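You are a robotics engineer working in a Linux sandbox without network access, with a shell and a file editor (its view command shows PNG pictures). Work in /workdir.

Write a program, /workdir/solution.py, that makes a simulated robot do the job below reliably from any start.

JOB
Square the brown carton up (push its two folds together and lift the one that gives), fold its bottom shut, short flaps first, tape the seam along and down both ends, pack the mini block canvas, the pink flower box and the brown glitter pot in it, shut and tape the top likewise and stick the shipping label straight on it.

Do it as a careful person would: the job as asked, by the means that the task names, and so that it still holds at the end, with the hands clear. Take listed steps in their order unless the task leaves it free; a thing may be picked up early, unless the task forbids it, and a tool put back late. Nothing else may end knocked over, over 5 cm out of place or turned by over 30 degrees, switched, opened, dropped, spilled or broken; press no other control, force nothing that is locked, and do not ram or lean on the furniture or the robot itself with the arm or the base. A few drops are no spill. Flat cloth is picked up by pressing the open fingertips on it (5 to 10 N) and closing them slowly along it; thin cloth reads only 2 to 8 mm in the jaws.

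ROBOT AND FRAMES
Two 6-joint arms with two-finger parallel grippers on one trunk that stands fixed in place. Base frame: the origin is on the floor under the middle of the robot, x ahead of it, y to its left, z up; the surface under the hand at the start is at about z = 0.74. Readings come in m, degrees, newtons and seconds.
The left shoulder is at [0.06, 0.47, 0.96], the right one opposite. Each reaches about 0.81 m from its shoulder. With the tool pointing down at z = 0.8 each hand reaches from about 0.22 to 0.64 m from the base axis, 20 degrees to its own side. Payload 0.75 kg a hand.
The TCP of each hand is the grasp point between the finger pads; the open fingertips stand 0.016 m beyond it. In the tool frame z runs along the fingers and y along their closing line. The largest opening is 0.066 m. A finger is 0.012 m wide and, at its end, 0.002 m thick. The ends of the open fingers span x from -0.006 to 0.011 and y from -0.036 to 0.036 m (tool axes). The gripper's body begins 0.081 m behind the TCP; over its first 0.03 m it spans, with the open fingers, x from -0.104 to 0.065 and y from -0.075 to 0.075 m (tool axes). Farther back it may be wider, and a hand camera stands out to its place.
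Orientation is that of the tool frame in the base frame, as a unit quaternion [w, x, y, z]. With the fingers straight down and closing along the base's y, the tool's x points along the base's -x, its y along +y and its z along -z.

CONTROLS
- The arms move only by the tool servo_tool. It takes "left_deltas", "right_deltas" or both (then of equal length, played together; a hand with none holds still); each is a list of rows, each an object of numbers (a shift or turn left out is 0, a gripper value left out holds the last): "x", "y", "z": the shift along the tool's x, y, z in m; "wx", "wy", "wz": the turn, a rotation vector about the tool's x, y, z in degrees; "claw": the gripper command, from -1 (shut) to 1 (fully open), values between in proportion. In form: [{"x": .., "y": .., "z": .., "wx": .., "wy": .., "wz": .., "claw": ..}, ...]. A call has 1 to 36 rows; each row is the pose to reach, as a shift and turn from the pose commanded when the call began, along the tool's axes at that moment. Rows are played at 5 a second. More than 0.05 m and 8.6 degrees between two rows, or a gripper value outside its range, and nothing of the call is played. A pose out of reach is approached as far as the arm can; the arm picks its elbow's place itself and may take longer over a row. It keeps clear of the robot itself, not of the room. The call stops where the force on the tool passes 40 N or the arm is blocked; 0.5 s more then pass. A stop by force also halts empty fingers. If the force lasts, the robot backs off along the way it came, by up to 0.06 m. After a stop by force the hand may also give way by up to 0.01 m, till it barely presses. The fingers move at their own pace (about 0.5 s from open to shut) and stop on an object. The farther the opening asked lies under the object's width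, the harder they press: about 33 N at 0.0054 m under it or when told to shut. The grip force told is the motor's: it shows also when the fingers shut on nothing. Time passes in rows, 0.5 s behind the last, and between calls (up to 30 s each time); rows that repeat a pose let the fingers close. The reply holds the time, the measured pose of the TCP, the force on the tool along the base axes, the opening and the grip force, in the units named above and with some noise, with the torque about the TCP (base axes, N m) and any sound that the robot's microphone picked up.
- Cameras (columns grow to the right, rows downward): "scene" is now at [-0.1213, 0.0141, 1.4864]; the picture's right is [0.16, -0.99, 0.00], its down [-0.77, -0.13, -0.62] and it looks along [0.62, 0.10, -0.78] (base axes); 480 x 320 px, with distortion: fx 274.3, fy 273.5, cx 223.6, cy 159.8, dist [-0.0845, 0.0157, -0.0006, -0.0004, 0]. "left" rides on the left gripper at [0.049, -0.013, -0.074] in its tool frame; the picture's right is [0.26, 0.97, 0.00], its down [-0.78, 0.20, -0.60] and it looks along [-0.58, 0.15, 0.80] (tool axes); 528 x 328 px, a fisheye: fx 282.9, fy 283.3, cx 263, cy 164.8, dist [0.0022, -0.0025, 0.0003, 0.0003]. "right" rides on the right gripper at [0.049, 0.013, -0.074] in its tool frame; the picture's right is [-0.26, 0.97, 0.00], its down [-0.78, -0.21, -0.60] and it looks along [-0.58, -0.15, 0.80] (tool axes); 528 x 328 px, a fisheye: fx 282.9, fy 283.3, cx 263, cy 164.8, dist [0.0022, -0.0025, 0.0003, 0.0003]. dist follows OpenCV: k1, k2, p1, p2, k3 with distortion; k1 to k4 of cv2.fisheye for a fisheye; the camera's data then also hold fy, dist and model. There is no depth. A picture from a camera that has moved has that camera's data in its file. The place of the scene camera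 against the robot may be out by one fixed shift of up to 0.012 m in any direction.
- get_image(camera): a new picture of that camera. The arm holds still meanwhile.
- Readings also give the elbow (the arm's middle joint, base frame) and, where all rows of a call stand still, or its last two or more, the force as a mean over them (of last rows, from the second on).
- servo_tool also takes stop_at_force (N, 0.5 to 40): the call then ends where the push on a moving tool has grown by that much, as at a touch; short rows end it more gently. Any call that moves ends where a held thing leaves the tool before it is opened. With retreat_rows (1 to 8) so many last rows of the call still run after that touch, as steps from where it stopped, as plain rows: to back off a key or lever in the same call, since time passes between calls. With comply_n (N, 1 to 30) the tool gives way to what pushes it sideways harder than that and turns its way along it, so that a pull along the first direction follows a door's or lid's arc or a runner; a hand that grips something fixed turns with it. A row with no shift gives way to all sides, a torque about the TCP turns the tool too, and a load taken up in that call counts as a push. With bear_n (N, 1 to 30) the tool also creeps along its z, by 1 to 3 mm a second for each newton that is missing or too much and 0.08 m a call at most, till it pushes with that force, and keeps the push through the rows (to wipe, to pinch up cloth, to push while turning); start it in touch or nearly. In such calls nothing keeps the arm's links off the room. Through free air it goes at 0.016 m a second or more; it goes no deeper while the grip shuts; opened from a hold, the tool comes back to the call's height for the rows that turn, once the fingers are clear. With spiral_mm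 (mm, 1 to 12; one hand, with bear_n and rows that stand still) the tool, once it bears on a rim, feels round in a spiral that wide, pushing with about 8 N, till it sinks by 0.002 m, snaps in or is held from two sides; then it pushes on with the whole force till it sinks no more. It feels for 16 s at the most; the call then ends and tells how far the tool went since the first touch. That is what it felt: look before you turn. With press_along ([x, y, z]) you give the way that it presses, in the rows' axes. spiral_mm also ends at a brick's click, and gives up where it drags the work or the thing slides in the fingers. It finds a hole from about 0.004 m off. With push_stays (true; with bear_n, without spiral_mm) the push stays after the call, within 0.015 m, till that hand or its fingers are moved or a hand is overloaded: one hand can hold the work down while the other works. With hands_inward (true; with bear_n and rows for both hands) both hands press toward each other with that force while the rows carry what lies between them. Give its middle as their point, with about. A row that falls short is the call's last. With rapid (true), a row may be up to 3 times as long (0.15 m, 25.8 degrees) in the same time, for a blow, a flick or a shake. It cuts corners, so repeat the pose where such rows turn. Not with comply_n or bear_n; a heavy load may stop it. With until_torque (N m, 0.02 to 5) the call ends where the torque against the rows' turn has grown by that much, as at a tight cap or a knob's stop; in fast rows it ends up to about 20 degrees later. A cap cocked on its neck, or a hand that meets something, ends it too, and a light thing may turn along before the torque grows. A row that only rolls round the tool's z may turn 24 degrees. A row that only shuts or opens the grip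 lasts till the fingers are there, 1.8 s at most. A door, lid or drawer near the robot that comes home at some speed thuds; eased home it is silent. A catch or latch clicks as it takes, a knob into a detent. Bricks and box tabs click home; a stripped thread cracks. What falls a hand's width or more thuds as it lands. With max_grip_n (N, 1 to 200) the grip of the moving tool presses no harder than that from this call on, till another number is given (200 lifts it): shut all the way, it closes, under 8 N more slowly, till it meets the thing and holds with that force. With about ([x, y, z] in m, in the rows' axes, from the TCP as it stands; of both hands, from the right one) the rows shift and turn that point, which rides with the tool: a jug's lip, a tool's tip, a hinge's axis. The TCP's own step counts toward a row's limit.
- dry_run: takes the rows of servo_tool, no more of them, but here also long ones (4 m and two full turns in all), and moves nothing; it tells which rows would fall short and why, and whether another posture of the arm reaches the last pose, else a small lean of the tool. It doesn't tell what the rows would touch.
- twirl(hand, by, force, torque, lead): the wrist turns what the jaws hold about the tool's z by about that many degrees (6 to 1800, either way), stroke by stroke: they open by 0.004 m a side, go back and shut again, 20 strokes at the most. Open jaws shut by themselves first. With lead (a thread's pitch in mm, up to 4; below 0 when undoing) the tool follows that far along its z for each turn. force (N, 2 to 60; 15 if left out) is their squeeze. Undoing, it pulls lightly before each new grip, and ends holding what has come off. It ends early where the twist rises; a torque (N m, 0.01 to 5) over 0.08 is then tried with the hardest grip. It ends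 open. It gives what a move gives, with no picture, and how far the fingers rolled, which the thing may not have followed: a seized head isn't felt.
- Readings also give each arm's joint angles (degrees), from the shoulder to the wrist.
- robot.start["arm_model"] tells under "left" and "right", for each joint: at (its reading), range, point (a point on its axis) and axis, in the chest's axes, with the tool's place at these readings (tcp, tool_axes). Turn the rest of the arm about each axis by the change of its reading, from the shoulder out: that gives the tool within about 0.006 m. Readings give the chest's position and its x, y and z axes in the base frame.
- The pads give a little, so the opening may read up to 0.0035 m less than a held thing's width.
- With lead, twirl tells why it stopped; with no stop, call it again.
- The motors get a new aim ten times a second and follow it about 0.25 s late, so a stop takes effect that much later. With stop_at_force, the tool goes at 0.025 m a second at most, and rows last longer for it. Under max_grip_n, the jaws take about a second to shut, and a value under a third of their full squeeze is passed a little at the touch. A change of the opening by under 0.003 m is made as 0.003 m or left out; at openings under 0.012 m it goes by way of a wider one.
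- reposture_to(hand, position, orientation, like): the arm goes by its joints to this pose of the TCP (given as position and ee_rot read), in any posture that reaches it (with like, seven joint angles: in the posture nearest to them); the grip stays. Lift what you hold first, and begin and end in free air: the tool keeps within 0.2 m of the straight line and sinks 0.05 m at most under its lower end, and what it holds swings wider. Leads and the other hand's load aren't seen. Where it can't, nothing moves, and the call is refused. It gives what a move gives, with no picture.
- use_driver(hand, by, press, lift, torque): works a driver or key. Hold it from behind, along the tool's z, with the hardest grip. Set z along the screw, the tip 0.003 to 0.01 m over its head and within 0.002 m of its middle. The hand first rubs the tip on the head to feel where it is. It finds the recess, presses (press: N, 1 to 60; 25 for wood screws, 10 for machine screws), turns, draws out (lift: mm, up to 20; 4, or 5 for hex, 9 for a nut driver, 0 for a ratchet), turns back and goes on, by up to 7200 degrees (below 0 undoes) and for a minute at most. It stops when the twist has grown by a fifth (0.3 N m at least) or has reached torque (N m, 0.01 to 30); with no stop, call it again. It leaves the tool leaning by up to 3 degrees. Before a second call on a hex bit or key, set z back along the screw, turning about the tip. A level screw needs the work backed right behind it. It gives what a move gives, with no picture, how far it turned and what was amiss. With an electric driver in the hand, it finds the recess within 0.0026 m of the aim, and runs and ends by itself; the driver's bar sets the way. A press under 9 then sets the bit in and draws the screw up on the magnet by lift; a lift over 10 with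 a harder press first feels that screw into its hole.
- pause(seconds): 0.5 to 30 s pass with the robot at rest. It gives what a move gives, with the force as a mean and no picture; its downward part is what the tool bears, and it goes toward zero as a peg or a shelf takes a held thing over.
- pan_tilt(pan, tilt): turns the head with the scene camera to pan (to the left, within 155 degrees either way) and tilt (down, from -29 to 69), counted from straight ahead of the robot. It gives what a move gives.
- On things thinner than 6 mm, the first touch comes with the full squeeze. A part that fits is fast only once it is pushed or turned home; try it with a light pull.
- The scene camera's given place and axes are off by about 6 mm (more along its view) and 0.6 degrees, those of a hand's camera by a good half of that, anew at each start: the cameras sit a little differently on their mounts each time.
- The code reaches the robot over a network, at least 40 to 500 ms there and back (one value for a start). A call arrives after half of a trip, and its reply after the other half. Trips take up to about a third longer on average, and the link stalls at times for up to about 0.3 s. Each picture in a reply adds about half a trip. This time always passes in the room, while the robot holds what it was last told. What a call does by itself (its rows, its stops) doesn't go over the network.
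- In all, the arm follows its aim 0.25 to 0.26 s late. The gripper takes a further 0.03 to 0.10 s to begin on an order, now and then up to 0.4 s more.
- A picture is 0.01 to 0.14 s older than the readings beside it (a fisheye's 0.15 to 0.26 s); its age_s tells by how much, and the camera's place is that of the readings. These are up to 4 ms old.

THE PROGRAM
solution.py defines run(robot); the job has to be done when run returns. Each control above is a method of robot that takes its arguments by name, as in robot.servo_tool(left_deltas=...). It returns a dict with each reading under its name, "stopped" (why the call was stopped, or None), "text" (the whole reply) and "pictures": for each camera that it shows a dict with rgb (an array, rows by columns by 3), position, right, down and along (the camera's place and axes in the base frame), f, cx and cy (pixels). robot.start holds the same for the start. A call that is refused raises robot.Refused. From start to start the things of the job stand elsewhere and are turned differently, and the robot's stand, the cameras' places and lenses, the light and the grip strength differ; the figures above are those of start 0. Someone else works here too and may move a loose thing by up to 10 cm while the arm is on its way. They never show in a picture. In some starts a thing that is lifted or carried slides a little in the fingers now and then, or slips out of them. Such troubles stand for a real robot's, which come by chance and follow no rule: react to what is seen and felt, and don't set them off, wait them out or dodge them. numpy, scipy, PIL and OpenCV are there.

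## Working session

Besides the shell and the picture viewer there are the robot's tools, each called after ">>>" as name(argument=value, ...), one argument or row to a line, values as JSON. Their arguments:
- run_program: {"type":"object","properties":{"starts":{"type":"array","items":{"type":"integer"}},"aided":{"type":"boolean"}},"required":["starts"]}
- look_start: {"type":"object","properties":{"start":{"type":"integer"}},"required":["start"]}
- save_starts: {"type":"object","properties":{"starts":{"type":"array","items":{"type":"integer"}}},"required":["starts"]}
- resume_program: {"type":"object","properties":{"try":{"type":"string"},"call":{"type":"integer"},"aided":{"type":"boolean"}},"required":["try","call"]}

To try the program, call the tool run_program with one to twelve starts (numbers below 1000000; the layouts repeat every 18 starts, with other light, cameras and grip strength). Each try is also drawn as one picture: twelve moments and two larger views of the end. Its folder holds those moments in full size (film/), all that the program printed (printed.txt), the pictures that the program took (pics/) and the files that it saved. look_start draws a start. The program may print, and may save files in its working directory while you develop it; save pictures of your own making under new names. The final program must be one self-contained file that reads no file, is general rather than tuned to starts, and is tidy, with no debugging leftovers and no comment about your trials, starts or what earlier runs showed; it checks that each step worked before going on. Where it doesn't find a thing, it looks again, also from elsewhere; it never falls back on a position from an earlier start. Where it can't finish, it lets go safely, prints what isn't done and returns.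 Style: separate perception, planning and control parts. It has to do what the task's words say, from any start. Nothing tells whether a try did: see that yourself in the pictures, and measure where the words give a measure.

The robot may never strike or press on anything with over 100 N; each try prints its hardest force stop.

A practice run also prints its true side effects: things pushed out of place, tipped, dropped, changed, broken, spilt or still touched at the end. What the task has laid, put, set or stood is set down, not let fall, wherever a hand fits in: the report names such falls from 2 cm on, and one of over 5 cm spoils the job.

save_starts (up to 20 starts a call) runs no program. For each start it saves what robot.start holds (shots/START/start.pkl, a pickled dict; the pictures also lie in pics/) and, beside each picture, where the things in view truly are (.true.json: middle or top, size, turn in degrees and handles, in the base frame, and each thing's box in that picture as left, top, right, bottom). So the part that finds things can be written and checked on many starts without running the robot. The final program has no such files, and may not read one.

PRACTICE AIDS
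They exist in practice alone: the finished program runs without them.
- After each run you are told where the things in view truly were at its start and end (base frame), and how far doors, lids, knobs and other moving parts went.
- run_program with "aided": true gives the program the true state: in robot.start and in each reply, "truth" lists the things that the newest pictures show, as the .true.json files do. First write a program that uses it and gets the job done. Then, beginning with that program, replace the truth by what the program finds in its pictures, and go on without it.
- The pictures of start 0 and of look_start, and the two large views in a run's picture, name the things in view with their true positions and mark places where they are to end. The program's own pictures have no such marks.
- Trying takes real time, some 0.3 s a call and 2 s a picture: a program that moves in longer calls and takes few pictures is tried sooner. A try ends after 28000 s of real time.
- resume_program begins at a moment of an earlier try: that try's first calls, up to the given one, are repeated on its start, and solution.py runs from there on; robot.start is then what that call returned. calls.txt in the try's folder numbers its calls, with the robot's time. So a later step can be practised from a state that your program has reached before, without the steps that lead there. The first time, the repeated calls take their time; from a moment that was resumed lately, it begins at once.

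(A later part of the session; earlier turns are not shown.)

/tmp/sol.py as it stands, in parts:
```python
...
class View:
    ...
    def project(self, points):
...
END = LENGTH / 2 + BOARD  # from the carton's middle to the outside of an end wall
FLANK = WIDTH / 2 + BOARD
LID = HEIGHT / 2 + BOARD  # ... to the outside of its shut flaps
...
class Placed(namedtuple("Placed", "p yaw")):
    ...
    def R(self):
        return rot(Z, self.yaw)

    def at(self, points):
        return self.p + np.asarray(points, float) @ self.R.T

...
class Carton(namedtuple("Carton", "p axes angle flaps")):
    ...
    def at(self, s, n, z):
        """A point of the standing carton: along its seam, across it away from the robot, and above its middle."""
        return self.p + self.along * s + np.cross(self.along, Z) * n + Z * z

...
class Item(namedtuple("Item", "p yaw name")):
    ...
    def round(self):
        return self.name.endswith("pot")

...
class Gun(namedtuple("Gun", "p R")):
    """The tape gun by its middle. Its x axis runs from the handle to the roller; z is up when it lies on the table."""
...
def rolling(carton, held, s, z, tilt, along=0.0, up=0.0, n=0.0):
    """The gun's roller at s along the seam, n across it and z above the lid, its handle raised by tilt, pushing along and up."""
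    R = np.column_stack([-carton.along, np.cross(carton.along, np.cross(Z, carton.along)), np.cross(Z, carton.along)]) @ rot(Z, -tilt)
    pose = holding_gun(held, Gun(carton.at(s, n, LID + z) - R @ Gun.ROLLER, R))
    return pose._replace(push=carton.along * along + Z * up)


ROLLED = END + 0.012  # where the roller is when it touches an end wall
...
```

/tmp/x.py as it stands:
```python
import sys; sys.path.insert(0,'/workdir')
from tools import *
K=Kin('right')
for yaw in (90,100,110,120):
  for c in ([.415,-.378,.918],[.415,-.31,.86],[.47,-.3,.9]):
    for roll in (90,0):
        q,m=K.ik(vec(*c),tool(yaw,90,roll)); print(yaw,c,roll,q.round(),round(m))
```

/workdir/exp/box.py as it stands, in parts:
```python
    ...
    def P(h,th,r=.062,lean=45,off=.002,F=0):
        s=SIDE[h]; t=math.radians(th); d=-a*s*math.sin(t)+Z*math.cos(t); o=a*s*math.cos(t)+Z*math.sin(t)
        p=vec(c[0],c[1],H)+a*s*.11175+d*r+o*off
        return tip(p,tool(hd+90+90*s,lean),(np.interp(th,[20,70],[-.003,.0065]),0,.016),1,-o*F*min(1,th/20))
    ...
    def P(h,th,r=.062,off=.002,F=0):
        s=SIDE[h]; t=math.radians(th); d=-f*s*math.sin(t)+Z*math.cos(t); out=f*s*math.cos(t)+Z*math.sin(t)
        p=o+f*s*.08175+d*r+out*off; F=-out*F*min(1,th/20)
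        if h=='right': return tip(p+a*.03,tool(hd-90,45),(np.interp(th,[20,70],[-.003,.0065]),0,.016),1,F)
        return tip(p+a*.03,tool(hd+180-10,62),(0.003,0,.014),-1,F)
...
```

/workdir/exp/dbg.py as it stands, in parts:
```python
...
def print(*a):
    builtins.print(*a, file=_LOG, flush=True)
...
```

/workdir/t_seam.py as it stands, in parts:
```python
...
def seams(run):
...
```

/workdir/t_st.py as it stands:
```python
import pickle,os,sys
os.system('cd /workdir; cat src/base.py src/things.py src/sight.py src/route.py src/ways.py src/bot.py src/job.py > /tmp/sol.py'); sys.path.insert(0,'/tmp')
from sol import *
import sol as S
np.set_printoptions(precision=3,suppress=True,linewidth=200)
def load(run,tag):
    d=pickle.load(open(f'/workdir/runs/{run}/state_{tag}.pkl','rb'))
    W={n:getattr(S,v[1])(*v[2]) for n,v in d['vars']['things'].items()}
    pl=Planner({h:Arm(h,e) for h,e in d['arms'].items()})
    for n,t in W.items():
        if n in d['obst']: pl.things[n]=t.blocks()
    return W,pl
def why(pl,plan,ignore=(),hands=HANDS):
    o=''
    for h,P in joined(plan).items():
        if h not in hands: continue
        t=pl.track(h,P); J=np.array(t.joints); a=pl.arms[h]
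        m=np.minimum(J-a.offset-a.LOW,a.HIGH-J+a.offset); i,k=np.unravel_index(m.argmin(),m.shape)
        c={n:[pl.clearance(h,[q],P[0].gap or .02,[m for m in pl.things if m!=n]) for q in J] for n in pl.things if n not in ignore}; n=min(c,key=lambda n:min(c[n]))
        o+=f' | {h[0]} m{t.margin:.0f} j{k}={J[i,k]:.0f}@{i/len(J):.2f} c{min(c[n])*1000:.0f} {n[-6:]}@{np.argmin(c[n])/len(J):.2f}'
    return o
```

```bash
cd /workdir && cat dev/dbg.py dev/x.py; cat mk.sh tl.sh; cat t_seam2.py
```

```text
import pickle, builtins, time, traceback, base64, zlib
np.set_printoptions(precision=3, suppress=True, linewidth=220)
_LOG = open("log.txt", "w")
def log(*a):
    builtins.print(*a, file=_LOG, flush=True)
class Rec:
    """wraps the robot, records all replies"""
    def __init__(self, robot):
        self.r = robot; self.start = robot.start; self.Refused = robot.Refused
        self.f = open("rec.pkl", "wb"); self.n = 0; self.T = {t['name']: t for t in robot.start.get('truth') or []}; self.last={}
        pickle.dump(("start", {}, robot.start), self.f)
    def __getattr__(self, name):
        fn = getattr(self.r, name)
        def call(**k):
            out = fn(**k); self.n += 1
            if name=='get_image': self.last={t['name']: t for t in out.get('truth') or []}
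            self.T.update({t['name']: t for t in out.get('truth') or []})
            o = dict(out)
            if name != 'get_image': o.pop('pictures', None)
            pickle.dump((name, {a: v for a, v in k.items() if 'deltas' not in a}, o), self.f); self.f.flush()
            if out.get('stopped') or 'out of reach' in out['text']: log('   !! call', self.n, 'STOP', (out.get('stopped') or 'short')[:110])
            return out
        return call
    def note(self, *a):
        pickle.dump(("note", {}, a), self.f); self.f.flush()
def st(b, tag="", hands=HANDS):
    s = f"   [{tag}] t={b.now['time']:.0f} n={b.robot.n}"
    for h in hands:
        p, R = b.where(h)[:2]; a = b.aim(h)
        s += f" | {h[0]} {p} e{np.round((p-a[0])*1000)} r{angle_between(R,a[1]):.1f} F{np.round(b.now[h+'_ft_force'])} g{b.gap(h)}"
    log(s, b.heard)
LOCAL={'':(0,-.08175,0),' back wall':(0,.08175,0),' left wall':(.11175,0,0),' right wall':(-.11175,0,0)}
PIV={}
for e,u in (('bottom',-1),('top',1)):
    PIV.update({f' front {e} flap':(0,-.08175,u*.0555),f' back {e} flap':(0,.08175,u*.0555),f' left {e} flap':(.11175,0,u*.052),f' right {e} flap':(-.11175,0,u*.052)})
def truebox(T):
    A,B=[],[]; s=''
    for n,t in sorted(T.items()):
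        k=n.replace('brown carton','')
        if k in LOCAL: A.append(LOCAL[k]); B.append(t['centre'])
        if k in PIV and 'pivot' in t: A.append(PIV[k]); B.append(t['pivot'])
        if 'now' in t and abs(t['now'])>6: s+=f" {''.join(w[0] if w!='bottom' else 'B' for w in k.split())}={t['now']:.0f}"
    if len(A)<3: return None,None,s
    A,B=np.array(A),np.array(B)
    M=Rotation.align_vectors(B-B.mean(0),A-A.mean(0))[0].as_matrix()
    return B.mean(0)-M@A.mean(0),M,s
def against(T,name,a):
    t=T.get({GUN:'red tape gun',LEAFLET:'carton leaflet'}.get(name,name)); s=''
    if isinstance(a,Carton):
        c,M,s=truebox(T)
        if c is None: return s
        yaw=bearing(M[:,0]); s=f' tilt{angle_between(rot(Z,wrap(a.yaw-yaw))@M,a.axes):.0f}'+s
    elif not t: return ''
    elif isinstance(a,Flat): c,yaw=np.array(t['centre'])+.08*heading(t['yaw']),t['yaw']+180; c[2]=TABLE
    else:
        c,yaw=np.array(t['centre']),t['yaw']+(0 if name==GUN else 90)
        if name in ITEMS: c[2]=t['foot_top_z'][0]
        if name==LEAFLET: c=at_height(c-heading(yaw)*.0965,TABLE)
    return f" err{np.round((a.p-c)*1000)} {0 if getattr(a,'round',0) else wrap(a.yaw-yaw,180):.0f}"+s
_locate=locate
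def locate(shot,thing,*a,**k):
    out=_locate(shot,thing,*a,**k); locate.last=(thing,out,shot.view.fisheye); return out
_best_hug=best_hug
def best_hug(pl,c,up,site):
    t0=time.time(); v,a=_best_hug(pl,c,up,site); log('   hug',up,f'suit{suitability(pl,a[0],site):.1f}',round(v,2),a[0].p[:2],round(a[0].yaw),a[1:],f'{time.time()-t0:.0f}s'); return v,a
_taped=taped
def taped(*a):
    v=_taped(*a); log('   tape',np.round(v*100).astype(int)); return v
_area=area_inside
def area_inside(sh,c,col):
    log('   inside',{k:round(_area(sh,c,k)*1e4) for k in('teal','pink','orange')}); return _area(sh,c,col)
class Dev(Job):
    loud=False; probe=False
    def spot(self,name,shot,*a,**k):
        out=super().spot(name,shot,*a,**k); old,(t,sc),fe=locate.last; self.bot.robot.note('spot',name,type(old).__name__,tuple(old),tuple(t),sc)
        log(f"   see n={self.bot.robot.n} {name[-6:]}{'*' if fe else ''} {t.p[:2]} {t.yaw:.0f} s{sc:.2f}"+against(self.bot.robot.last,name,t)+('' if out else ' MISS'))
        return out
    def true_held(self):
        P=self.bot.where('right'); g=self.bot.robot.last.get('red tape gun')
        if not g: return None
        c=P.R.T@(g['centre']-P.p); d=P.R.T@(np.array(g['centre'])-g['handles'][0])
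        return Gun(c,tool(0,math.degrees(math.atan2(d[2],-d[0]))).T)
    def look_at_gun(self,*a):
        ok=super().look_at_gun(*a); a=self.true_held()
        if a: self.bot.robot.note('held',tuple(a),tuple(self.bot.where('right'))[:2])
        log('   gun slip',np.round(self.slip*(1000,1,1)),round(self.drift*1000),a and f"true lean {math.degrees(math.atan2(a.R[2,0],-a.R[0,0]))-35:.0f} {np.round((a.R.T@a.p+Gun.GRIP)*1000)}"); return ok
    def sure(self,*a):
        v=super().sure(*a); log(f'   sure {v:.2f}',truebox(self.bot.robot.last)[2]); return v
    def recognise(self,*c):
        super().recognise(*c); t=self.carton; log(f"   recognised n={self.bot.robot.n} {getattr(t,'up','flat')} {t.p[:2]} {t.yaw:.0f} a{getattr(t,'angle',0):.0f}"+against(self.bot.robot.last,CARTON,t))
    def recover(self):
        import sys; e=sys.exc_info()[1]; log(f'TROUBLE n={self.bot.robot.n} t={self.bot.now["time"]:.0f}',e); print('trouble:',str(e)[:60]); super().recover(); log(f'   recovered n={self.bot.robot.n}')
    def roll(self,places,*a):
        h=super().roll(places,*a); P=self.bot.where('right'); c=self.carton; r=P.p+P.R@Gun.held(*self.slip,self.pry).at(Gun.ROLLER)-c.at(0,0,LID); e=places[-1]
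        log('   roll',np.round(e,3),'->',np.round(vec(r@c.along,r@np.cross(c.along,Z),r[2])*1000),np.round(self.bot.now['right_ft_force']),f"g{self.bot.gap('right')*1e4-218:.0f}p{self.pry:.0f}"*int(e[0]>.12),h.replace('heard: ',' '))
        if self.bot.robot.T:
            if e[0] in(-.085,-.062,.02,.085): self.bot.picture('right'); self.bot.robot.note('seam',e,tuple(c),self.slip,self.drift); tp(self)
            elif e[1:4]==(-.018,76,6) or (len(e)>3 and e[3]==-5 and (len(places)>1 or e[1] in(-.029,-.052))) or 'snap' in h: tp(self)
        return h
    def feel_table(self,h,p):
        v=super().feel_table(h,p); log('   lift',h,round(v*1000,1)); return v
    def follow(self,plan,**k):
        for i,l in enumerate(plan):
            super().follow([l],**k)
            if self.loud: st(self.bot,f'leg{i}',list(l.ways))
    def choose(self,options,make,ignore=()):
        options=list(options)
        t0=time.time(); v,a=self.planner.best(options,make,ignore); log('   choose',round(v,2),[x.p[:2].tolist()+[round(x.yaw)] if hasattr(x,'yaw') else x for x in a],f'{time.time()-t0:.0f}s')
        return super().choose([(0,*a)],make,ignore)
    def make_room(self):
        if BLOB and getattr(self,'roomy',0): return
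        super().make_room(); self.roomy=1; self.save('open')
    def peek(self,tag='',cam='scene'):
        self.bot.picture(cam); c,M,s=truebox(self.bot.robot.last); log('   peek',tag,c,s)
    def save(self,tag):
        d={k:v for k,v in vars(self).items() if k not in('bot','planner') and not callable(v)}
        def enc(v): return {k:enc(x) for k,x in v.items()} if isinstance(v,dict) else [enc(x) for x in v] if isinstance(v,list) else ('@',type(v).__name__,tuple(v)) if hasattr(v,'_fields') else v
        pickle.dump(dict(n=self.bot.robot.n+BASE,vars=enc(d),obst=list(self.planner.things),arms={h:np.r_[a.offset,a.shoulder-Arm(h).shoulder,a.mount] for h,a in self.bot.arms.items()}),open(f'state_{tag}.pkl','wb'))
    def restore(self,blob):
        S=pickle.loads(zlib.decompress(base64.b64decode(blob)))
        def dec(v): return {k:dec(x) for k,x in v.items()} if isinstance(v,dict) else [dec(x) for x in v] if isinstance(v,list) else globals()[v[1]](*v[2]) if isinstance(v,tuple) and v and isinstance(v[0],str) and v[0]=='@' else v
        vars(self).update(dec(S['vars'])); self.bot.arms.update({h:Arm(h,e) for h,e in S['arms'].items()})
        for n,t in self.things.items():
            if n in S['obst']: self.note(n,t)
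    def do(self,*names):
        for n in names:
            n,*arg=n.split(':'); tag=n+''.join('_'+a.split()[-1] for a in arg); tag+='2'*(tag in self.save.__func__.__dict__); self.save.__func__.__dict__[tag]=1
            self.save(tag); log(f"== {tag} t={self.bot.now['time']:.0f} n={self.bot.robot.n}")
            try: self.attempt(getattr(self,n),*arg)
            except Trouble as e: log('GAVE UP',e); print('GAVE UP',n); return
            except Exception: log(traceback.format_exc()); print('CRASH',n); return
        self.save('end'); log(f"== end t={self.bot.now['time']:.0f} n={self.bot.robot.n}")
BASE=0; BLOB=None
def start(robot):
    j=Dev(Rec(robot))
    if BLOB: j.restore(BLOB)
    return j
ALL=['look_round','square','turn_up:bottom','fold_short_flaps','fold_long_flaps','tape','turn_up:top']+['pack:'+n for n in ITEMS]+['fold_short_flaps','fold_long_flaps','tape','take_label','stick_label']
def tp(j,tag=''):
    j.bot.picture('scene'); T=j.bot.robot.T; c,M,s=truebox(j.bot.robot.last); g=T['red tape gun']; P=j.bot.where('right')
    G=Gun.held(*j.slip,j.pry).placed(P.p,P.R); d=np.array(g['centre'])-g['handles'][0]; d0=G.R@vec(.087,.0184,0)
    R=rot(unit(np.cross(d0,d)),math.degrees(math.acos(min(1,unit(d0)@unit(d)))))@G.R
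    r=np.array(g['centre'])+R@Gun.ROLLER-c; a=M[:,0]
    j.bot.robot.note('tp',c,M,r)
    log('   TP',tag,'box',np.round(c*1000),f'yaw{bearing(a):.1f} up{np.round(M[:2,2]*57)} roller',np.round(vec(r@a,r@np.cross(a,Z),r[2]-LID)*1000),f'tilt{math.degrees(math.asin(-R[2,0])):.0f} |d|{np.linalg.norm(d)*1000:.0f}',' '.join(w for w in s.split() if 'tf' in w),j.bot.listen())
def sq(j,tag=''):
    j.bot.picture('scene'); T=j.bot.robot.last; w=T.get('brown carton back wall'); r=T.get('brown carton'); o=''
    for h in HANDS:
        o+=f" | {h[0]} e{np.round((j.bot.where(h).p-j.bot.aim(h).p)*1000)}"
    log('  SQ',tag,'a',w and round(180-w['now']),r and np.round(np.array(r['centre'])*1000),r and r['yaw'],o)
def slow(j,plan,every=2,tag=''):
    for k,l in enumerate(plan):
        n=max(map(len,l.ways.values()))
        for i in range(0,n,every):
            Job.follow(j,[Leg({h:P[i:i+every] for h,P in l.ways.items()},dict(l.pace,hold=0))],despite=SPRINGING); j.bot.picture('scene'); c,M,s=truebox(j.bot.robot.last)
            log(f'  {tag}{k}.{i}',None if c is None else f'{np.round(c*1000)} y{bearing(M[:,0]):.0f} up{np.round(M[:2,2]*57)}',s,*[f"|{h[0]} e{np.round((j.bot.where(h).p-j.bot.aim(h).p)*1000)}" for h in l.ways])
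TRIES=3
def run(robot):
    j=start(robot); j.do(*ALL)
#!/bin/bash
# mk.sh [dev files] : src/*.py (+ dev files) -> solution.py
cd /workdir; : > solution.py; first=1
for f in src/base.py src/things.py src/sight.py src/route.py src/ways.py src/bot.py src/job.py "$@"; do
  [ -f $f ] || continue; [ $first = 1 ] || printf '\n\n' >> solution.py; first=0; cat $f >> solution.py; done; python3 -m py_compile solution.py
#!/bin/bash
# compact tape log
for r in "$@"; do echo $r; ./sh.sh $r "== tape" 200 | grep -E "^ roll |^ tape \[|TP|^== tape" | awk '/^==/{print $2; next} /TP/{sub(/.*up/,"up"); sub(/ tilt.*/,""); buf=buf " TP " $0; next} /tape \[/{c++; sub(/ tape /,""); t=t $0; if(c%3==0) {print buf; print "     " t; buf="";t=""}; next} /\[-\.15 /{next} {sub(/.*-> \[/,""); sub(/\] \[[^]]*\]/,""); buf=buf "|" $0}' | sed 's/  */ /g;s/, rip/r/g;s/rip/r/g;s/snap/S/g;s/ |/|/g'; done
from t_seam import *
for run in sys.argv[1:]:
    o=''
    for d in seams(run):
        c=d['carton']; g=Gun.held(*d['slip'],d['pry']).placed(d['hand'].p,d['hand'].R); ac=np.cross(c.along,Z); m=(g.at(Gun.ROLLER)-c.p)@ac
        e,r=roller_drift(d['shot'],c,g)
        o+=('\n' if d['place'][0]==-.085 else '')+f" | true{d['true']@ac*1e3:3.0f} est{(m+e-1.6*r)*1e3:3.0f} (m{m*1e3:.0f} e{e*1e3:.0f} r{r*1e3:.0f})"
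    print(run,o)
```

```bash
cd /workdir && cat src/bot.py; sed -n '/^class Gun/,/^class Label/p' src/things.py; cat t_seam.py; cat sh.sh
```

```text
# ======================================================================================
# Control
# ======================================================================================

# Stops that a move may go on after: words in their reason, and how often.
SPRINGING, STRAINING = ("left the tool", 12), ("passed its limit|blocked", 2)


class Bot:
    """Moves the hands through true poses in the base frame, making up for the give, sag and friction of the joints."""
    GIVE = vec(0.8, 0.29, 0.3, 1.0, 1.3, 5.4)  # degrees for each N m
    SAG = vec(0, 0.156, 0.12, 0.6, 0.45, 0)
    FRICTION = vec(0.17, 0.08, 0.33, 0.15, 0.17, 0.12)  # degrees
    LOADED_FRICTION = vec(0, 0.1, 0, 0, 0, 0)
    LEAD = 5.8  # degrees that a command may lie beyond its joint, well short of where the arm counts as blocked

    def __init__(self, robot):
        self.robot = robot
        self.now = dict(robot.start)
        self.plain = {hand: Arm(hand) for hand in HANDS}  # the arms as the robot takes them to be
        self.arms = dict(self.plain)
        self.heard = ""
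        self.command, self.goal, self.slide, self.push, self.burden = {}, {}, {}, {}, {}
        for hand in HANDS:
            self.bear(hand)
            self.resync(hand)

    def bear(self, hand, weight=0.0, centre=ZERO, contact=ZERO):
        """Tells what the hand holds: its weight, its centre and the point that pushes (tool axes)."""
        self.burden[hand] = weight, centre, contact

    def readings(self, hand):
        """The joint readings, made finer by the reading of the tool's pose."""
        near = vec(*self.now[hand + "_joint angles"])[[0, 1, 3, 4, 5, 6]]
        w, x, y, z = self.now[hand + "_ee_rot"]
        q = self.plain[hand].ik(vec(*self.now[hand + "_position"]), Rotation.from_quat([x, y, z, w]).as_matrix(), near)
        return q if np.abs(q - near).max() < 0.5 else near

    def where(self, hand):
        return Pose(*self.arms[hand].fk(self.readings(hand) + self.arms[hand].offset))

    def posture(self, hand):
        """The true joint angles that the arm aims at."""
        return self.goal[hand] + self.arms[hand].offset

    def aim(self, hand):
        return Pose(*self.arms[hand].fk(self.posture(hand)), None, self.push[hand])

    def gap(self, hand):
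        return self.now[hand + "_finger_gap"]

    def listen(self):
        """What was heard since the last time of asking."""
        heard, self.heard = self.heard, ""
        return heard

    def resync(self, hand):
        """Works out the commanded joint angles from the readings and the load on the motors."""
        arm, q = self.arms[hand], self.readings(hand)
        _, _, points, axes = arm.chain(q)
        load = np.r_[np.cross(axes, points[3] - points)[:3] @ self.now[hand + "_ft_force"],
                     axes[3:] @ self.now[hand + "_ft_torque"]]
        self.command[hand] = q - self.GIVE * load - self.SAG * arm.weight(q)
        self.goal[hand], self.slide[hand], self.push[hand] = q, np.zeros(6), ZERO

    def commands(self, hand, rows):
        """For each row: the joint command, its goal, the way that the joints slide and the push."""
        arm, last, slide, out = self.arms[hand], self.goal[hand], self.slide[hand], []
        held, centre, contact = self.burden[hand]
        for q, _, push in rows:
            q = q - arm.offset
            p, R, points, axes = arm.chain(q)
            effort = np.cross(axes, p + R @ contact - points) @ push
            effort *= self.LEAD / max(self.LEAD, np.abs(self.GIVE * effort).max())
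            effort += np.cross(axes, p + R @ centre - points) @ Z * held
            weight = arm.weight(q)
            slide, last = np.clip(slide + (q - last) / 0.2, -1, 1), q
            friction = slide * (self.FRICTION + self.LOADED_FRICTION * abs(weight))
            out.append((q - self.SAG * weight + self.GIVE * effort + friction, q, slide, push))
        return out

    def call(self, name, **arguments):
        try:
            reply = getattr(self.robot, name)(**arguments)
        except self.robot.Refused as refusal:
            raise Trouble(f"the robot refused {name}: {refusal}") from refusal
        self.heard += "".join(line for line in reply["text"].splitlines() if line.startswith("heard"))
        self.now.update(reply)

    def picture(self, camera):
        self.call("get_image", camera=camera)
        return View(self.now["pictures"][camera], self.readings(camera) if camera in HANDS else None)

    @staticmethod
    def delta(origin, pose, gap):
        values = np.r_[origin[1].T @ (pose[0] - origin[0]), np.degrees(rotvec(origin[1].T @ pose[1]))]
        row = dict(zip(("x", "y", "z", "wx", "wy", "wz"), map(float, values)))
        return row if gap is None else dict(row, claw=float(np.clip(2 * gap / OPEN - 1, -1, 1)))

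    def play(self, rows, despite=("", 0), **options):
        """rows: for each hand a list of (true joint angles, gap, push). Returns why it stopped, or None."""
        commands = {hand: self.commands(hand, r) for hand, r in rows.items()}
        poses = {hand: [self.plain[hand].fk(c[0]) for c in commands[hand]] for hand in rows}
        total, i, escapes = max(map(len, rows.values())), 0, 0
        while i < total:
            origin = {hand: self.plain[hand].fk(self.command[hand]) for hand in rows}
            deltas, served, j = {hand: [] for hand in rows}, [], i
            while j < total and len(served) < 30:
                if j > i and any(angle_between(origin[hand][1], poses[hand][j][1]) > 115 for hand in rows):
                    break
                legs = {hand: (poses[hand][j - 1] if j > i else origin[hand], poses[hand][j]) for hand in rows}
                n = max(pieces(a, b, 0.049, 8.4) for a, b in legs.values())
                for hand, (a, b) in legs.items():
                    deltas[hand] += [self.delta(origin[hand], between(a, b, (k + 1) / n), rows[hand][j][1]) for k in range(n)]
                served += [j] * n
                j += 1
            self.call("servo_tool", **{hand + "_deltas": d for hand, d in deltas.items()}, **options)
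            why = self.now["stopped"] or ("a row fell short" if "out of reach" in self.now["text"] else None)
            if why:
                self.restart(rows)
                escape = re.search(rf"row (\d+).*({despite[0]})", why)
                if not escape or escapes == despite[1]:
                    return why
                i, escapes = min(served[int(escape[1]) - 1] + 1, total - 1), escapes + 1
                continue
            for hand in rows:
                self.command[hand], self.goal[hand], self.slide[hand], self.push[hand] = commands[hand][j - 1]
            i = j
        return None

    def restart(self, moving):
        """A stop makes both arms go slack; one that was only pressing on something presses again."""
        pressing = {hand: [(self.posture(hand), None, self.push[hand])] * 3 for hand in HANDS
                    if hand not in moving and self.push[hand].any()}
        for hand in HANDS if self.now["stopped"] else moving:
            self.resync(hand)
        if pressing:
            self.play(pressing)

    def move(self, step=0.027, turn=6.0, hold=0, despite=("", 0), **ways):
        """ways: for each hand a pose or a list of poses, joined by straight lines; the hands keep in step."""
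        ways = {hand: [self.aim(hand)] + (way if isinstance(way, list) else [way]) for hand, way in ways.items()}
        rows = {hand: [] for hand in ways}
        last = {hand: self.posture(hand) for hand in ways}
        for k in range(1, max(map(len, ways.values()))):
            n = max(max(pieces(w[k - 1], w[k], step, turn), math.ceil(np.linalg.norm(w[k].push - w[k - 1].push) / 3))
                    for w in ways.values())
            t, dt = 0.0, 1 / n
            while t < 1 - 1e-6:
                u = min(t + dt, 1.0)
                q = {hand: self.arms[hand].ik(*between(w[k - 1], w[k], u), last[hand]) for hand, w in ways.items()}
                if max(np.abs(q[hand] - last[hand]).max() for hand in ways) > 10 and dt > 0.1 / n:
                    dt /= 2
                    continue
                for hand, w in ways.items():
                    if self.arms[hand].margin(q[hand]) < min(-2, self.arms[hand].margin(last[hand]) - 0.1):
                        raise Trouble(f"the {hand} hand does not reach {np.round(w[k].p, 2)}")
                    rows[hand].append((q[hand], w[k].gap, w[k - 1].push * (1 - u) + w[k].push * u))
                last, t, dt = q, u, min(2 * dt, 1 / n)
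        return self.play({hand: r + r[-1:] * hold for hand, r in rows.items()}, despite)

    def shift(self, hand, *offsets, **pace):
        return self.move(**{hand: [shifted(self.aim(hand), by) for by in offsets]}, **pace)

    def grip(self, hand, gap, rows=3, force=200):
        return self.play({hand: [(self.posture(hand), gap, self.push[hand])] * rows}, STRAINING, max_grip_n=force)

    def travel(self, hand, stops, gap, pace=1.0, hold=2):
        """Goes by the joints through the given postures."""
        stops = [self.posture(hand)] + list(stops)
        rows = []
        for start, end in zip(stops, stops[1:]):
            line = joint_line(start, end)
            poses = [self.arms[hand].fk(q) for q in line]
            cost = [max(0.01, np.linalg.norm(b[0] - a[0]) / 0.04, np.abs(dq).max() / 8, angle_between(a[1], b[1]) / 7.5)
                    for a, b, dq in zip(poses, poses[1:], np.diff(line, axis=0))]
            spent = np.r_[0, np.cumsum(cost)] / pace
            for mark in np.linspace(0, spent[-1], math.ceil(spent[-1]) + 1)[1:]:
                rows.append((vec(*(np.interp(mark, spent, angles) for angles in line.T)), gap, ZERO))
        why = self.play({hand: rows + rows[-1:] * hold})
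        miss = self.readings(hand) - self.goal[hand]
        if not why and np.abs(miss).max() < 3:  # in free air a miss shows that the command is not quite the one reckoned
            self.command[hand] = self.command[hand] + 0.3 * miss
        return why

    def swing_to(self, hand, q):
        """Has the robot itself take the arm to a posture, for where rows cannot lead it."""
        read = q - self.arms[hand].offset
        p, R = self.plain[hand].fk(read)
        x, y, z, w = Rotation.from_matrix(R).as_quat()
        self.call("reposture_to", hand=hand, position=p.tolist(), orientation=[w, x, y, z],
                  like=np.insert(read, 2, 0).tolist())
        self.resync(hand)
class Gun(namedtuple("Gun", "p R")):
    """The tape gun by its middle. Its x axis runs from the handle to the roller; z is up when it lies on the table."""
    LYING = TABLE + 0.029
    HANDLE = Block.spanning((-0.151, -0.029, -0.0145), (-0.023, -0.0078, 0.0135))
    HUB, ROLL = disc(vec(0.0365, 0.008, 0.0245), 0.038), cylinder(0.036, 0.007, 0.053, -0.025, 0.025)
    ROLLER, GRIP, CENTRE = vec(0.14, -0.051, 0), vec(-0.04, -0.0184, -0.0085), vec(0.03, -0.005, 0)
    BLOCKS = (HANDLE, Block.spanning((-0.017, -0.025, -0.029), (0.089, 0.039, 0.026)),
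              Block.spanning((0.004, -0.046, -0.029), (0.068, 0.06, 0.026)),
              Block.spanning((0.07, -0.064, -0.029), (0.153, -0.015, 0.026)))
    WEIGHT = 4.0
    LEAN = 35  # of the fingers on its handle, so that the handle's tail rests against the hand's camera
    colour = "red"

    @classmethod
    def lying(cls, p, yaw):
        return cls(at_height(p, cls.LYING), rot(Z, yaw))

    @property
    def yaw(self):
        return bearing(self.R[:, 0])

    def at(self, points):
        return self.p + points @ self.R.T

    def nudged(self, x):
        return Gun(self.p + vec(x[0], x[1], 0), rot(Z, x[2]) @ self.R)

    @classmethod
    def held(cls, slide=0.0, droop=0.0, turn=0.0, pry=0.0):
        """In the frame of the hand that holds it, after it has slid forwards, sunk with its nose, turned and pried the jaws."""
        R = rot(Z, pry) @ tool(0, cls.LEAN + droop).T @ rot(Z, turn)
        return cls(R @ (X * slide - cls.GRIP), R)

    def placed(self, p, R):
        return Gun(p + R @ self.p, R @ self.R)

    def solids(self):
        """Its red parts."""
        return [self.at(corners(self.HANDLE)), self.at(self.HUB)]

    def blocks(self):
        return [block.placed(self.p, self.R) for block in self.BLOCKS]


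class Label(Placed):
from t_st import *
import cv2
def seams(run):
    st=pickle.load(open(f'runs/{run}/state_tape.pkl','rb')); arm=Arm('right',st['arms']['right']); f=open(f'runs/{run}/rec.pkl','rb'); now={}; pend=None
    while True:
        try: name,k,o=pickle.load(f)
        except Exception: return
        if name=='note':
            if o[0]=='seam': pend=o[1:]
            if o[0]=='tp' and pend:
                q=vec(*now['right_joint angles'])[[0,1,3,4,5,6]]; w,x,y,z=now['right_ee_rot']; q=Arm('right').ik(vec(*now['right_position']),Rotation.from_quat([x,y,z,w]).as_matrix(),q)
                yield dict(place=pend[0],carton=Carton(*pend[1]),slip=pend[2],drift=pend[3],pry=pend[4] if len(pend)>4 else 0,true=o[3],hand=Pose(*arm.fk(q+arm.offset)),gap=now['right_finger_gap'],shot=Shot(View(pic,q).on_arm(arm),st['vars']['table']['right']),run=run); pend=None
        else:
            now.update(o)
            if name=='get_image' and k['camera']=='right': pic=o['pictures']['right']
if __name__=='__main__':
    ims=[]
    for run in sys.argv[1:]:
        run,a,b=run.split(':')
        for d in list(seams(run))[int(a):int(b)]:
            im=cv2.resize(np.array(d['shot'].view.rgb)[208:,100:370],None,fx=1.3,fy=1.3,interpolation=cv2.INTER_CUBIC)
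            ims.append(cv2.putText(im,f"{run[9:]} s{d['place'][0]*1e3:.0f} n{d['true'][1]*1e3:.0f}",(2,150),0,.45,(255,255,0),1))
    ims+=[ims[0]*0]*(-len(ims)%4)
    cv2.imwrite('v/a.png',np.vstack([np.hstack(ims[i:i+4]) for i in range(0,len(ims),4)])[...,::-1])
#!/bin/bash
# sh.sh RUN from-pattern [width]: compact log from a pattern on
awk "/$2/,0" runs/$1/log.txt | sed 's/  */ /g; s/\. / /g; s/\.\]/]/g; s/\[ /[/g; s/0\.0/.0/g; s/0\.\([1-9]\)/.\1/g; s/stopped in //; s/; the comm.*//; s/ bw=92//; s/ [lr]w=88//g' | grep -v "left the tool" | cut -c1-${3:-100}
```

```bash
cd /workdir && python3 t_seam2.py 110_start8 110_start12 110_start13 110_start17; ./tl.sh 110_start8 110_start12 110_start13 | sed 's/ TP up\[[^]]*\] roller //g' | cut -c1-900
```

```text
110_start8 
 | true 16 est  9 (m2 e-2 r-6)
 | true  6 est  2 (m0 e-1 r-2) | true -6 est -7 (m-6 e0 r0) | true -5 est -7 (m-5 e0 r1) | true -8 est -7 (m-6 e1 r1)
 | true  1 est -8 (m-5 e-2 r1) | true-14 est-21 (m-15 e-1 r3) | true-15 est-20 (m-16 e0 r3) | true-17 est-19 (m-14 e0 r3)
110_start12 
 | true  8 est  6 (m1 e-2 r-4) | true  3 est -2 (m-2 e-2 r-2) | true  4 est  4 (m-2 e2 r-2) | true  7 est 12 (m-4 e12 r-2)
 | true -2 est -0 (m0 e-5 r-3) | true -7 est -4 (m-0 e-6 r-2) | true -3 est -5 (m0 e-9 r-2) | true -4 est -6 (m-1 e-10 r-3)
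 | true -3 est -2 (m-2 e-4 r-3) | true -8 est -6 (m-2 e-6 r-2) | true -7 est -8 (m-2 e-8 r-2) | true -7 est -9 (m-3 e-10 r-3)
 | true -3 est  0 (m-1 e-4 r-3) | true-13 est-12 (m-8 e-5 r-1) | true-12 est-14 (m-9 e-8 r-2) | true-12 est-16 (m-8 e-10 r-2)
110_start13 
 | true  8 est  5 (m2 e-1 r-3) | true -1 est -2 (m-5 e0 r-2) | true -1 est -1 (m-5 e3 r-1) | true  3 est  3 (m-3 e4 r-1)
 | true -4 est -5 (m-5 e-4 r-3) | true -7 est -8 (m-6 e-3 r-0) | true -3 est -8 (m-5 e-3 r-0) | true -3 est -9 (m-6 e-4 r-1)
110_start17 
 | true 93 est  9 (m2 e-1 r-5) | true 40 est -2 (m-6 e-2 r-4)
 | true -5 est -5 (m-8 e-1 r-2) | true  0 est -1 (m-4 e0 r-2) | true  1 est  2 (m-4 e2 r-2) | true  1 est  2 (m-4 e3 r-2)
110_start8
tape
110_start12
tape
|-84 1 40[-76 7 37]|-125 1 -52|-113 2 -51|-110 3 -49|-103 5 -37 r|-102 5 -26|-102 5 -14 r[-122 11 -13]|-58 -2 11 rr[-60 2 11]|26 -2 10 rr[23 4 11]|95 -4 8 rr[82 7 5]|144 -3 8 g0p0 r|119 -0 -16 g21p0 r[133 -8 -37]|120 -1 -18 g29p4|120 -1 -20 g39p7|123 -0 -31 g42p11 r[134 -15 -47]|124 0 -38 g47p12|124 -1 -47 g47p13|125 -0 -54 g50p14[133 -18 -66]|139 -3 -53 g50p14|125 -1 -17 g50p14[133 -19 -30]|125 -1 -18 g50p15|125 -2 -19 g50p15|125 -2 -26 g50p15[132 -18 -37]|126 -1 -35 g50p15|125 -2 -44 g52p15|124 -2 -51 g55p15[132 -21 -63]|118 -1 -47 g60p15|117 -1 -47 g63p15 S[134 -23 -57]|-119 0 63 
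 [69 63 64 61 66 63 63 63 65 63 65][73 73 52 40 40 39 40 40 39 -2 -1 0][86 85 70 58 56 58 56 57 20 0 0 -1]
tape2
|-82 0 38[-72 -0 38]|-126 -2 -55|-112 1 -54 r|-107 -0 -54|-103 1 -43|-101 4 -29 r|-101 5 -17 r[-120 4 -14]|-56 -0 11 rr[-54 -6 11]|27 0 9 rrr[26 -4 11]|94 -1 8 rr[95 -5 9]|144 -3 8 g0p0 r|117 1 -15 g21p0[132 -18 -36]|119 1 -17 g29p5|123 1 -23 g37p10|125 0 -32 g37p11[131 -19 -44]|125 2 -36 g39p12|125 1 -42 g39p12|124 1 -51 g42p12[132 -22 -64]|141 -2 -49 g42p12|125 0 -17 g42p12[131 -20 -30]|125 0 -18 g42p13|125 0 -20 g42p13|125 1 -26 g45p13[131 -23 -37]|125 -0 -34 g45p14|125 -1 -43 g45p14|125 0 -50 g45p14[132 -21 -60]|120 -2 -49 g52p14|119 -1 -48 g55p14 S[134 -27 -58]|-121 2 62 
 [64 65 62 62 65 65 63 64 62 63 61][23 22 7 0 0 1 -1 4 26 26 24 20][82 82 69 55 52 51 49 47 45 37 37 35]
|-83 -2 35[-75 -2 35]|-126 -2 -54|-113 -0 -54|-108 -1 -54|-103 -0 -44|-100 2 -30 r|-100 2 -18 r[-122 0 -14]|-57 -2 10 rr[-55 -7 11]|28 -2 9 rrr[26 -8 11]|94 -3 7 rr[94 -8 10]|144 -4 8 g0p0 r|119 -1 -16 g16p0 r[131 -14 -32]|118 -2 -16 g24p4|122 -1 -22 g32p9|124 -2 -31 g34p11[129 -16 -40]|125 -1 -39 g34p12|124 -2 -44 g37p12|125 -2 -51 g37p13[131 -17 -59]|140 -4 -50 g37p13|125 -2 -19 g37p13[132 -17 -28]|125 -2 -19 g37p13|125 -2 -19 g37p13|125 -3 -30 g37p13[131 -20 -38]|125 -2 -36 g37p13|125 -2 -45 g39p14|124 -3 -52 g42p14[132 -20 -62]|119 -2 -48 g50p14|118 -3 -47 g50p14 S[131 -25 -55]|-118 -1 60 
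 [65 64 65 61 62 61 64 65 60 62 63][71 70 6 -1 0 1 0 4 27 25 22 20][78 80 66 54 52 52 49 48 44 37 37 34]
|-83 -1 36[-74 -1 36]|-126 -8 -52|-114 -8 -54|-109 -6 -53|-104 -5 -42|-101 -4 -29 r|-101 -3 -17 r[-122 -4 -14]|-58 -8 11 rr[-58 -12 11]|28 -9 9 rrr[27 -13 11]|94 -8 8 r[92 -14 10]|143 -10 8 g0p0|118 -8 -15 g3p0[130 -16 -20]|117 -8 -16 g13p5|117 -8 -18 g26p10|122 -7 -29 g29p15[130 -24 -28]|125 -8 -38 g32p17|125 -8 -44 g32p17|124 -9 -52 g34p18[130 -26 -48]|138 -12 -51 g34p18|124 -9 -18 g34p18[130 -25 -15]|124 -9 -18 g34p18|123 -9 -20 g37p18|123 -10 -28 g37p18[129 -27 -25]|123 -10 -36 g37p18|123 -10 -43 g37p18|123 -10 -49 g37p18[130 -29 -47]|117 -8 -47 g50p18|116 -9 -47 g52p18 S[132 -31 -48]|-120 -7 61 
 [66 62 65 64 64 64 64 63 62 62 62][72 73 1 0 0 1 -1 3 27 25 22 20][82 83 76 53 54 51 49 48 45 37 36 34]
110_start13
tape
|-85 2 39[-78 9 35]|-128 -2 -49|-117 -2 -50 r|-115 -2 -50|-108 2 -38 r|-104 3 -27|-103 3 -15 r[-120 7 -12]|-57 -5 11 rr[-52 -1 11]|24 -5 10 rr[26 -1 11]|91 -3 9 rr[94 2 9]|144 -6 9 g0p0 r|120 -4 -16 g6p0 r[130 -3 -33]|120 -4 -18 g16p4|120 -4 -19 g23p7|121 -3 -28 g26p11[131 -7 -44]|124 -2 -36 g30p13 r|124 -3 -44 g30p14|125 -4 -52 g33p15[130 -10 -61]|142 -6 -50 g33p15|125 -5 -18 g33p15 r[130 -10 -26]|126 -5 -20 g33p16|125 -5 -21 g36p16|125 -5 -28 g36p16[130 -13 -35]|125 -5 -35 g36p17|126 -4 -43 g36p17 r|125 -5 -49 g36p17[130 -13 -55]|117 -4 -47 g49p17|115 -3 -46 g53p17 S[133 -16 -56]|-118 -4 61 
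 [65 65 65 65 64 64 63 63 63 64 63][73 69 41 37 35 34 33 35 34 -1 -1 -1][83 81 65 54 56 55 52 50 23 0 -1 -1]
tape2
|-86 -5 35[-78 -4 33]|-131 -6 -54|-113 -4 -54 r|-107 -5 -54|-103 -3 -42 r|-99 -1 -29|-98 -1 -18 r[-120 0 -13]|-55 -6 9 rr[-55 -7 11]|29 -5 8 rrr[30 -3 11]|96 -6 7 rr[94 -2 9]|146 -7 9 g0p0 r|123 -8 -17 g3p0 r[130 -7 -24]|125 -7 -20 g3p2|125 -8 -23 g3p2|125 -9 -29 g3p2[131 -9 -35]|126 -8 -35 g3p2|125 -8 -40 g3p2|126 -8 -49 g3p2 r[131 -8 -55]|140 -10 -49 g3p2|126 -6 -17 g3p2 r[130 -8 -21]|126 -6 -17 g3p2|125 -7 -18 g3p2|125 -8 -26 g3p2 r[131 -8 -31]|125 -8 -37 g3p2|126 -9 -42 g3p3 r|125 -9 -47 g3p2[130 -8 -51]|122 -9 -47 g10p2|121 -9 -47 g10p2|122 -9 -46 g10p2 S[134 -16 -50]|-117 -4 61 
 [64 64 65 65 64 63 63 63 63 63 62][62 59 36 33 32 29 29 28 27 26 24 22][67 66 42 41 42 41 39 38 38 34 35 32]
```

```bash
cd /workdir && for r in runs/10[89]_start*; do r=${r#runs/}; ./tl.sh $r | sed 's/ TP up\[[^]]*\] roller //g' | grep '^|' | awk -v r=$r -F'|' '{s=r; for(i=2;i<=NF;i++) if($i ~ /\[/) s=s " |" $i; print s}' | cut -c1-260; done
```

```text
108_start11 |-106 5 -13[-122 10 -13]
108_start11 |-107 3 -13[-121 7 -12]
108_start11 |-104 3 -15 r[-121 10 -12]
108_start11 |-107 2 -16[-120 8 -12]
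108_start11 |-106 -7 -15[-120 -1 -11]
108_start12 |-107 8 -15[-120 8 -15]
108_start12 |-106 3 -17 r[-122 6 -14]
108_start15 |-118 1 -14 r[-121 7 -15]
108_start16 |-116 4 -15 r[-123 5 -10]
108_start16 |-110 1 -17[-122 6 -9]
108_start4 |-111 0 -15[-122 11 -17]
108_start4 |-110 -1 -17 r[-121 9 -17]
109_start1 |-117 7 -14 r[-121 12 -12] |126 2 -14 r[130 3 -22] |122 1 -45[130 2 -57]
109_start1 |-116 -2 -15 r[-121 -0 -13] |124 -6 -13 r[130 -3 -16] |119 -6 -46 r[131 -6 -54]
109_start11 |-101 5 -13 r[-121 7 -13] |118 0 -13 r[132 -7 -31] |100 -2 -45[136 -27 -78] |102 3 -7[136 -21 -39] |97 -1 -44[136 -27 -79]
109_start11 |-99 2 -17 r[-121 5 -11] |118 -0 -12 r[132 -6 -23] |110 -2 -45 Sr[132 -7 -62]
109_start12 |-100 7 -14 r[-121 12 -15] |117 3 -14 r[132 9 -33] |112 2 -45[132 8 -70] |112 4 -12[132 11 -37] |110 3 -46[132 10 -72]
109_start15 |-117 3 -15 r[-120 11 -16] |122 -4 -14 r[129 -7 -29] |119 -3 -45[131 -10 -65] |118 -2 -13 r[130 -9 -32] |113 -3 -46[132 -17 -71]
109_start15 |-104 -1 -18 r[-120 -0 -13] |121 -5 -15 r[130 -5 -22] |121 -5 -47[130 -7 -54]
109_start17 |-99 2 -16 r[-121 4 -15] |-98 5 -15 r[-122 7 -14] |111 0 -12[132 5 -43] |97 -1 -44[133 -4 -90] |101 4 -6[135 -1 -52] |96 1 -41[133 -4 -88]
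109_start17 |-104 -15 -16 r[-119 -0 -15] |111 -20 -12[131 -11 -37] |95 -21 -43[133 -25 -84] |99 -16 -6[136 -18 -47] |93 -19 -42[135 -22 -85]
109_start8 |-108 -10 -14 r[-122 7 -12] |114 -14 -11[130 -12 -30] |98 -16 -44[131 -26 -79] |101 -11 -5[136 -21 -42] |96 -13 -43[132 -25 -80]
109_start8 |-102 1 -14 r[-122 5 -11] |113 -1 -12[132 -4 -31] |97 -3 -42[132 -17 -80] |101 2 -6[136 -13 -44] |96 -2 -43[134 -17 -82]
109_start8 |-102 -3 -17 r[-121 -2 -11] |110 -4 -12 r[132 -8 -30] |96 -7 -43[133 -24 -77] |97 -1 -7[135 -18 -43] |95 -3 -44[134 -24 -79]
109_start8 |-101 1 -17 r[-122 2 -13] |111 1 -11[130 -5 -31] |95 -1 -46 r[132 -18 -86]
```

```bash
cd /workdir && cat > t_seam3.py <<'E'
from t_seam import *
d=list(seams('110_start13'))[3]; c=d['carton']; v=d['shot'].view; P=d['hand']
im=cv2.resize(np.array(v.rgb),None,fx=1.5,fy=1.5)
held=Gun.held(*d['slip'])
for place,col in (((.085,.012,50),(255,255,0)),((ROLLED,-.018,20),(255,0,0)),((ROLLED,-.052,20),(0,255,0))):
    Q=rolling(c,held,*place)
    def pr(pts): return v.project(P.p+((np.array(pts)-Q.p)@Q.R)@P.R.T)*1.5
    cam=Q.p+Q.R@(P.R.T@(v.p-P.p))-c.p; print(np.round([cam@c.along,cam@np.cross(c.along,Z),cam[2]-LID],3))
    for u in pr([c.at(s,-FLANK,LID) for s in np.arange(END,0,-.01)]): cv2.circle(im,tuple(int(x) for x in u),2,col,-1)
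    for u in pr([c.at(END,n,LID) for n in np.arange(-FLANK,0,.01)]): cv2.circle(im,tuple(int(x) for x in u),1,col,-1)
cv2.imwrite('v/a.png',im[150:,50:700,::-1])
E
python3 t_seam3.py
```

```text
[ 0.219 -0.022  0.243]
[ 0.357 -0.022  0.115]
[ 0.357 -0.022  0.081]
```

View /workdir/v/a.png

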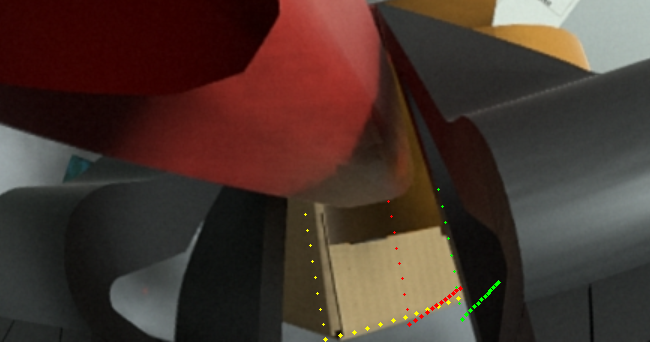

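```bash
cd /workdir && for r in 110_start12 110_start13 110_start8; do grep "gun slip" runs/$r/log.txt | sed 's/  */ /g;s/ gun slip//;s/\. / /g;s/\.\]/]/g;s/true lean/T/' | tr '\n' '|'; echo; done; sed -n '/^class Label/,/^class Leaflet/p' src/things.py; cat t_pick.py; ./sh.sh 110_start8 "== tape" 110 | grep -E "see.*gun|gun slip|TROUBLE" | head -24
```

```text
 [-4 0 1] 0 T 2 [-9 -1 -2]| [-1 1 -1] 0 T 1 [-2 -0 2]| [-4 1 -1] 2 T 1 [-1 2 -2]| [ 0 0 -3] 2 T 1 [ -0 -10 -1]| [-3 0 1] 2 T 2 [-7 -1 -2]| [-1 1 -0] 2 T 1 [-1 -1 2]| [-3 1 -1] 1 T 1 [ 1 2 -2]| [ 4 0 -4] 1 T 0 [ 3 -7 0]| [-2 0 1] 1 T 2 [-6 -1 -2]| [ 0 1 -1] 1 T 2 [-0 -1 2]| [-0 1 -1] 2 T 0 [ 1 2 -1]| [ 4 0 -3] 2 T 1 [ 3 -8 -0]| [-2 0 1] 2 T 2 [-6 -2 -2]| [ 1 1 -1] 2 T 1 [ 0 -1 2]| [7 1 1] 8 T 0 [ 2 2 -1]| [ 5 0 -1] 8 T 1 [ 3 -9 -0]|
 [-4 0 1] 0 T 1 [-9 -5 -2]| [ 2 0 -0] 0 T 1 [-1 2 4]| [1 0 1] 5 T -0 [ 3 2 -1]| [ 4 -0 -0] 5 T 1 [ -2 -14 -1]| [-2 0 1] 5 T 1 [-7 -4 -2]| [3 0 1] 5 T 1 [1 2 4]| [3 1 2] 5 T 1 [ 6 4 -1]| [2 1 2] 5 T 1 [-4 -5 -1]|
 [4 0 2] 0 T 4 [14 4 -4]| [18 10 1] 0 T 4 [13 -8 -9]| [19 9 -1] 0 T 2 [25 2 -4]| [7 0 1] 0 T 1 [14 4 -2]| [10 -0 1] 0 T 2 [ 7 -8 -6]| [16 -0 -1] 7 T 0 [ 7 -5 1]| [22 11 2] 7 T 16 [25 7 8]| [9 0 1] 7 T 1 [16 3 -1]| [10 0 1] 7 T 1 [16 4 -1]| [ 8 -0 0] 7 T 1 [15 4 -0]| [10 0 1] 7 T 1 [15 4 -0]| [6 0 1] 7 T 0 [13 4 0]| [ 8 -0 1] 7 T 2 [ 3 -6 -5]| [21 -0 0] 15 T 0 [ 4 -5 2]| [17 -1 -2] 15 T -3 [19 0 3]|
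class Label(Placed):
    """The shipping label by its middle; its length runs along yaw, away from the end that stands off its feeder."""
    HALF, FED = vec(0.057, 0.038, 0), TABLE + 0.075
    colour = "white"

    def nudged(self, x):
        return Label(*super().nudged(x))

    def solids(self):
        return [self.at(CORNERS[::2] * self.HALF)]

    def blocks(self):
        """Its feeder, and its end that stands off that."""
        return [Block.spanning(low, high).placed(self.p, self.R)
                for low, high in (((-0.034, -0.06, -0.075), (0.086, 0.06, 0)), ((-0.057, -0.038, -0.012), (0, 0.038, 0)))]


class Leaflet(Placed):
from t_st import why
from t_room import *
for k in range(18):
    j=Fake(k); o=''
    for n in ITEMS:
        it=j.things[n]; v,how=j.planner.best(grasp_options(it),lambda *h:picking('left',it,*h),(n,))
        if v<.5: o+=f' {n[-6:]} {v:.1f} {how}'+why(j.planner,picking('left',it,*how),(n,))
    if o: print(k,o,flush=True)
 see n=253 pe gun [.472 -.478] 7 s.67
 see n=255 pe gun* [.463 -.481] 6 s.54 err[-15 -6 0] -1
 gun slip [4 0 2] 0 true lean 4 [14 4 -4]
 gun slip [18 10 1] 0 true lean 4 [13 -8 -9]
TROUBLE n=269 t=555 the tape gun has slipped in the hand
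 gun slip [19 9 -1] 0 true lean 2 [25 2 -4]
 see n=282 pe gun [.463 -.501] 7 s.66 err[-7 -4 0] -0
 see n=290 pe gun [.463 -.501] 7 s.66
 see n=292 pe gun* [.455 -.503] 7 s.55 err[-15 -6 0] -0
 gun slip [7 0 1] 0 true lean 1 [14 4 -2]
 gun slip [10 -0 1] 0 true lean 2 [7 -8 -6]
 gun slip [16 -0 -1] 7 true lean 0 [7 -5 1]
TROUBLE n=342 t=698 a hand was stopped (a row fell short)
 gun slip [22 11 2] 7 true lean 16 [25 7 8]
 see n=359 pe gun [.454 -.496] 10 s.62 err[-7 -3 0] 0
 see n=385 pe gun [.454 -.496] 10 s.65 err[-7 -3 0] -0
 see n=387 pe gun* [.446 -.499] 9 s.57 err[-15 -6 0] -1
 gun slip [9 0 1] 7 true lean 1 [16 3 -1]
 gun slip [10 0 1] 7 true lean 1 [16 4 -1]
 see n=402 pe gun [.447 -.5 ] 8 s.64
 see n=404 pe gun* [.439 -.502] 8 s.57 err[-14 -6 0] -1
 gun slip [8 -0 0] 7 true lean 1 [15 4 -0]
 gun slip [10 0 1] 7 true lean 1 [15 4 -0]
 see n=422 pe gun [.436 -.503] 8 s.66
```

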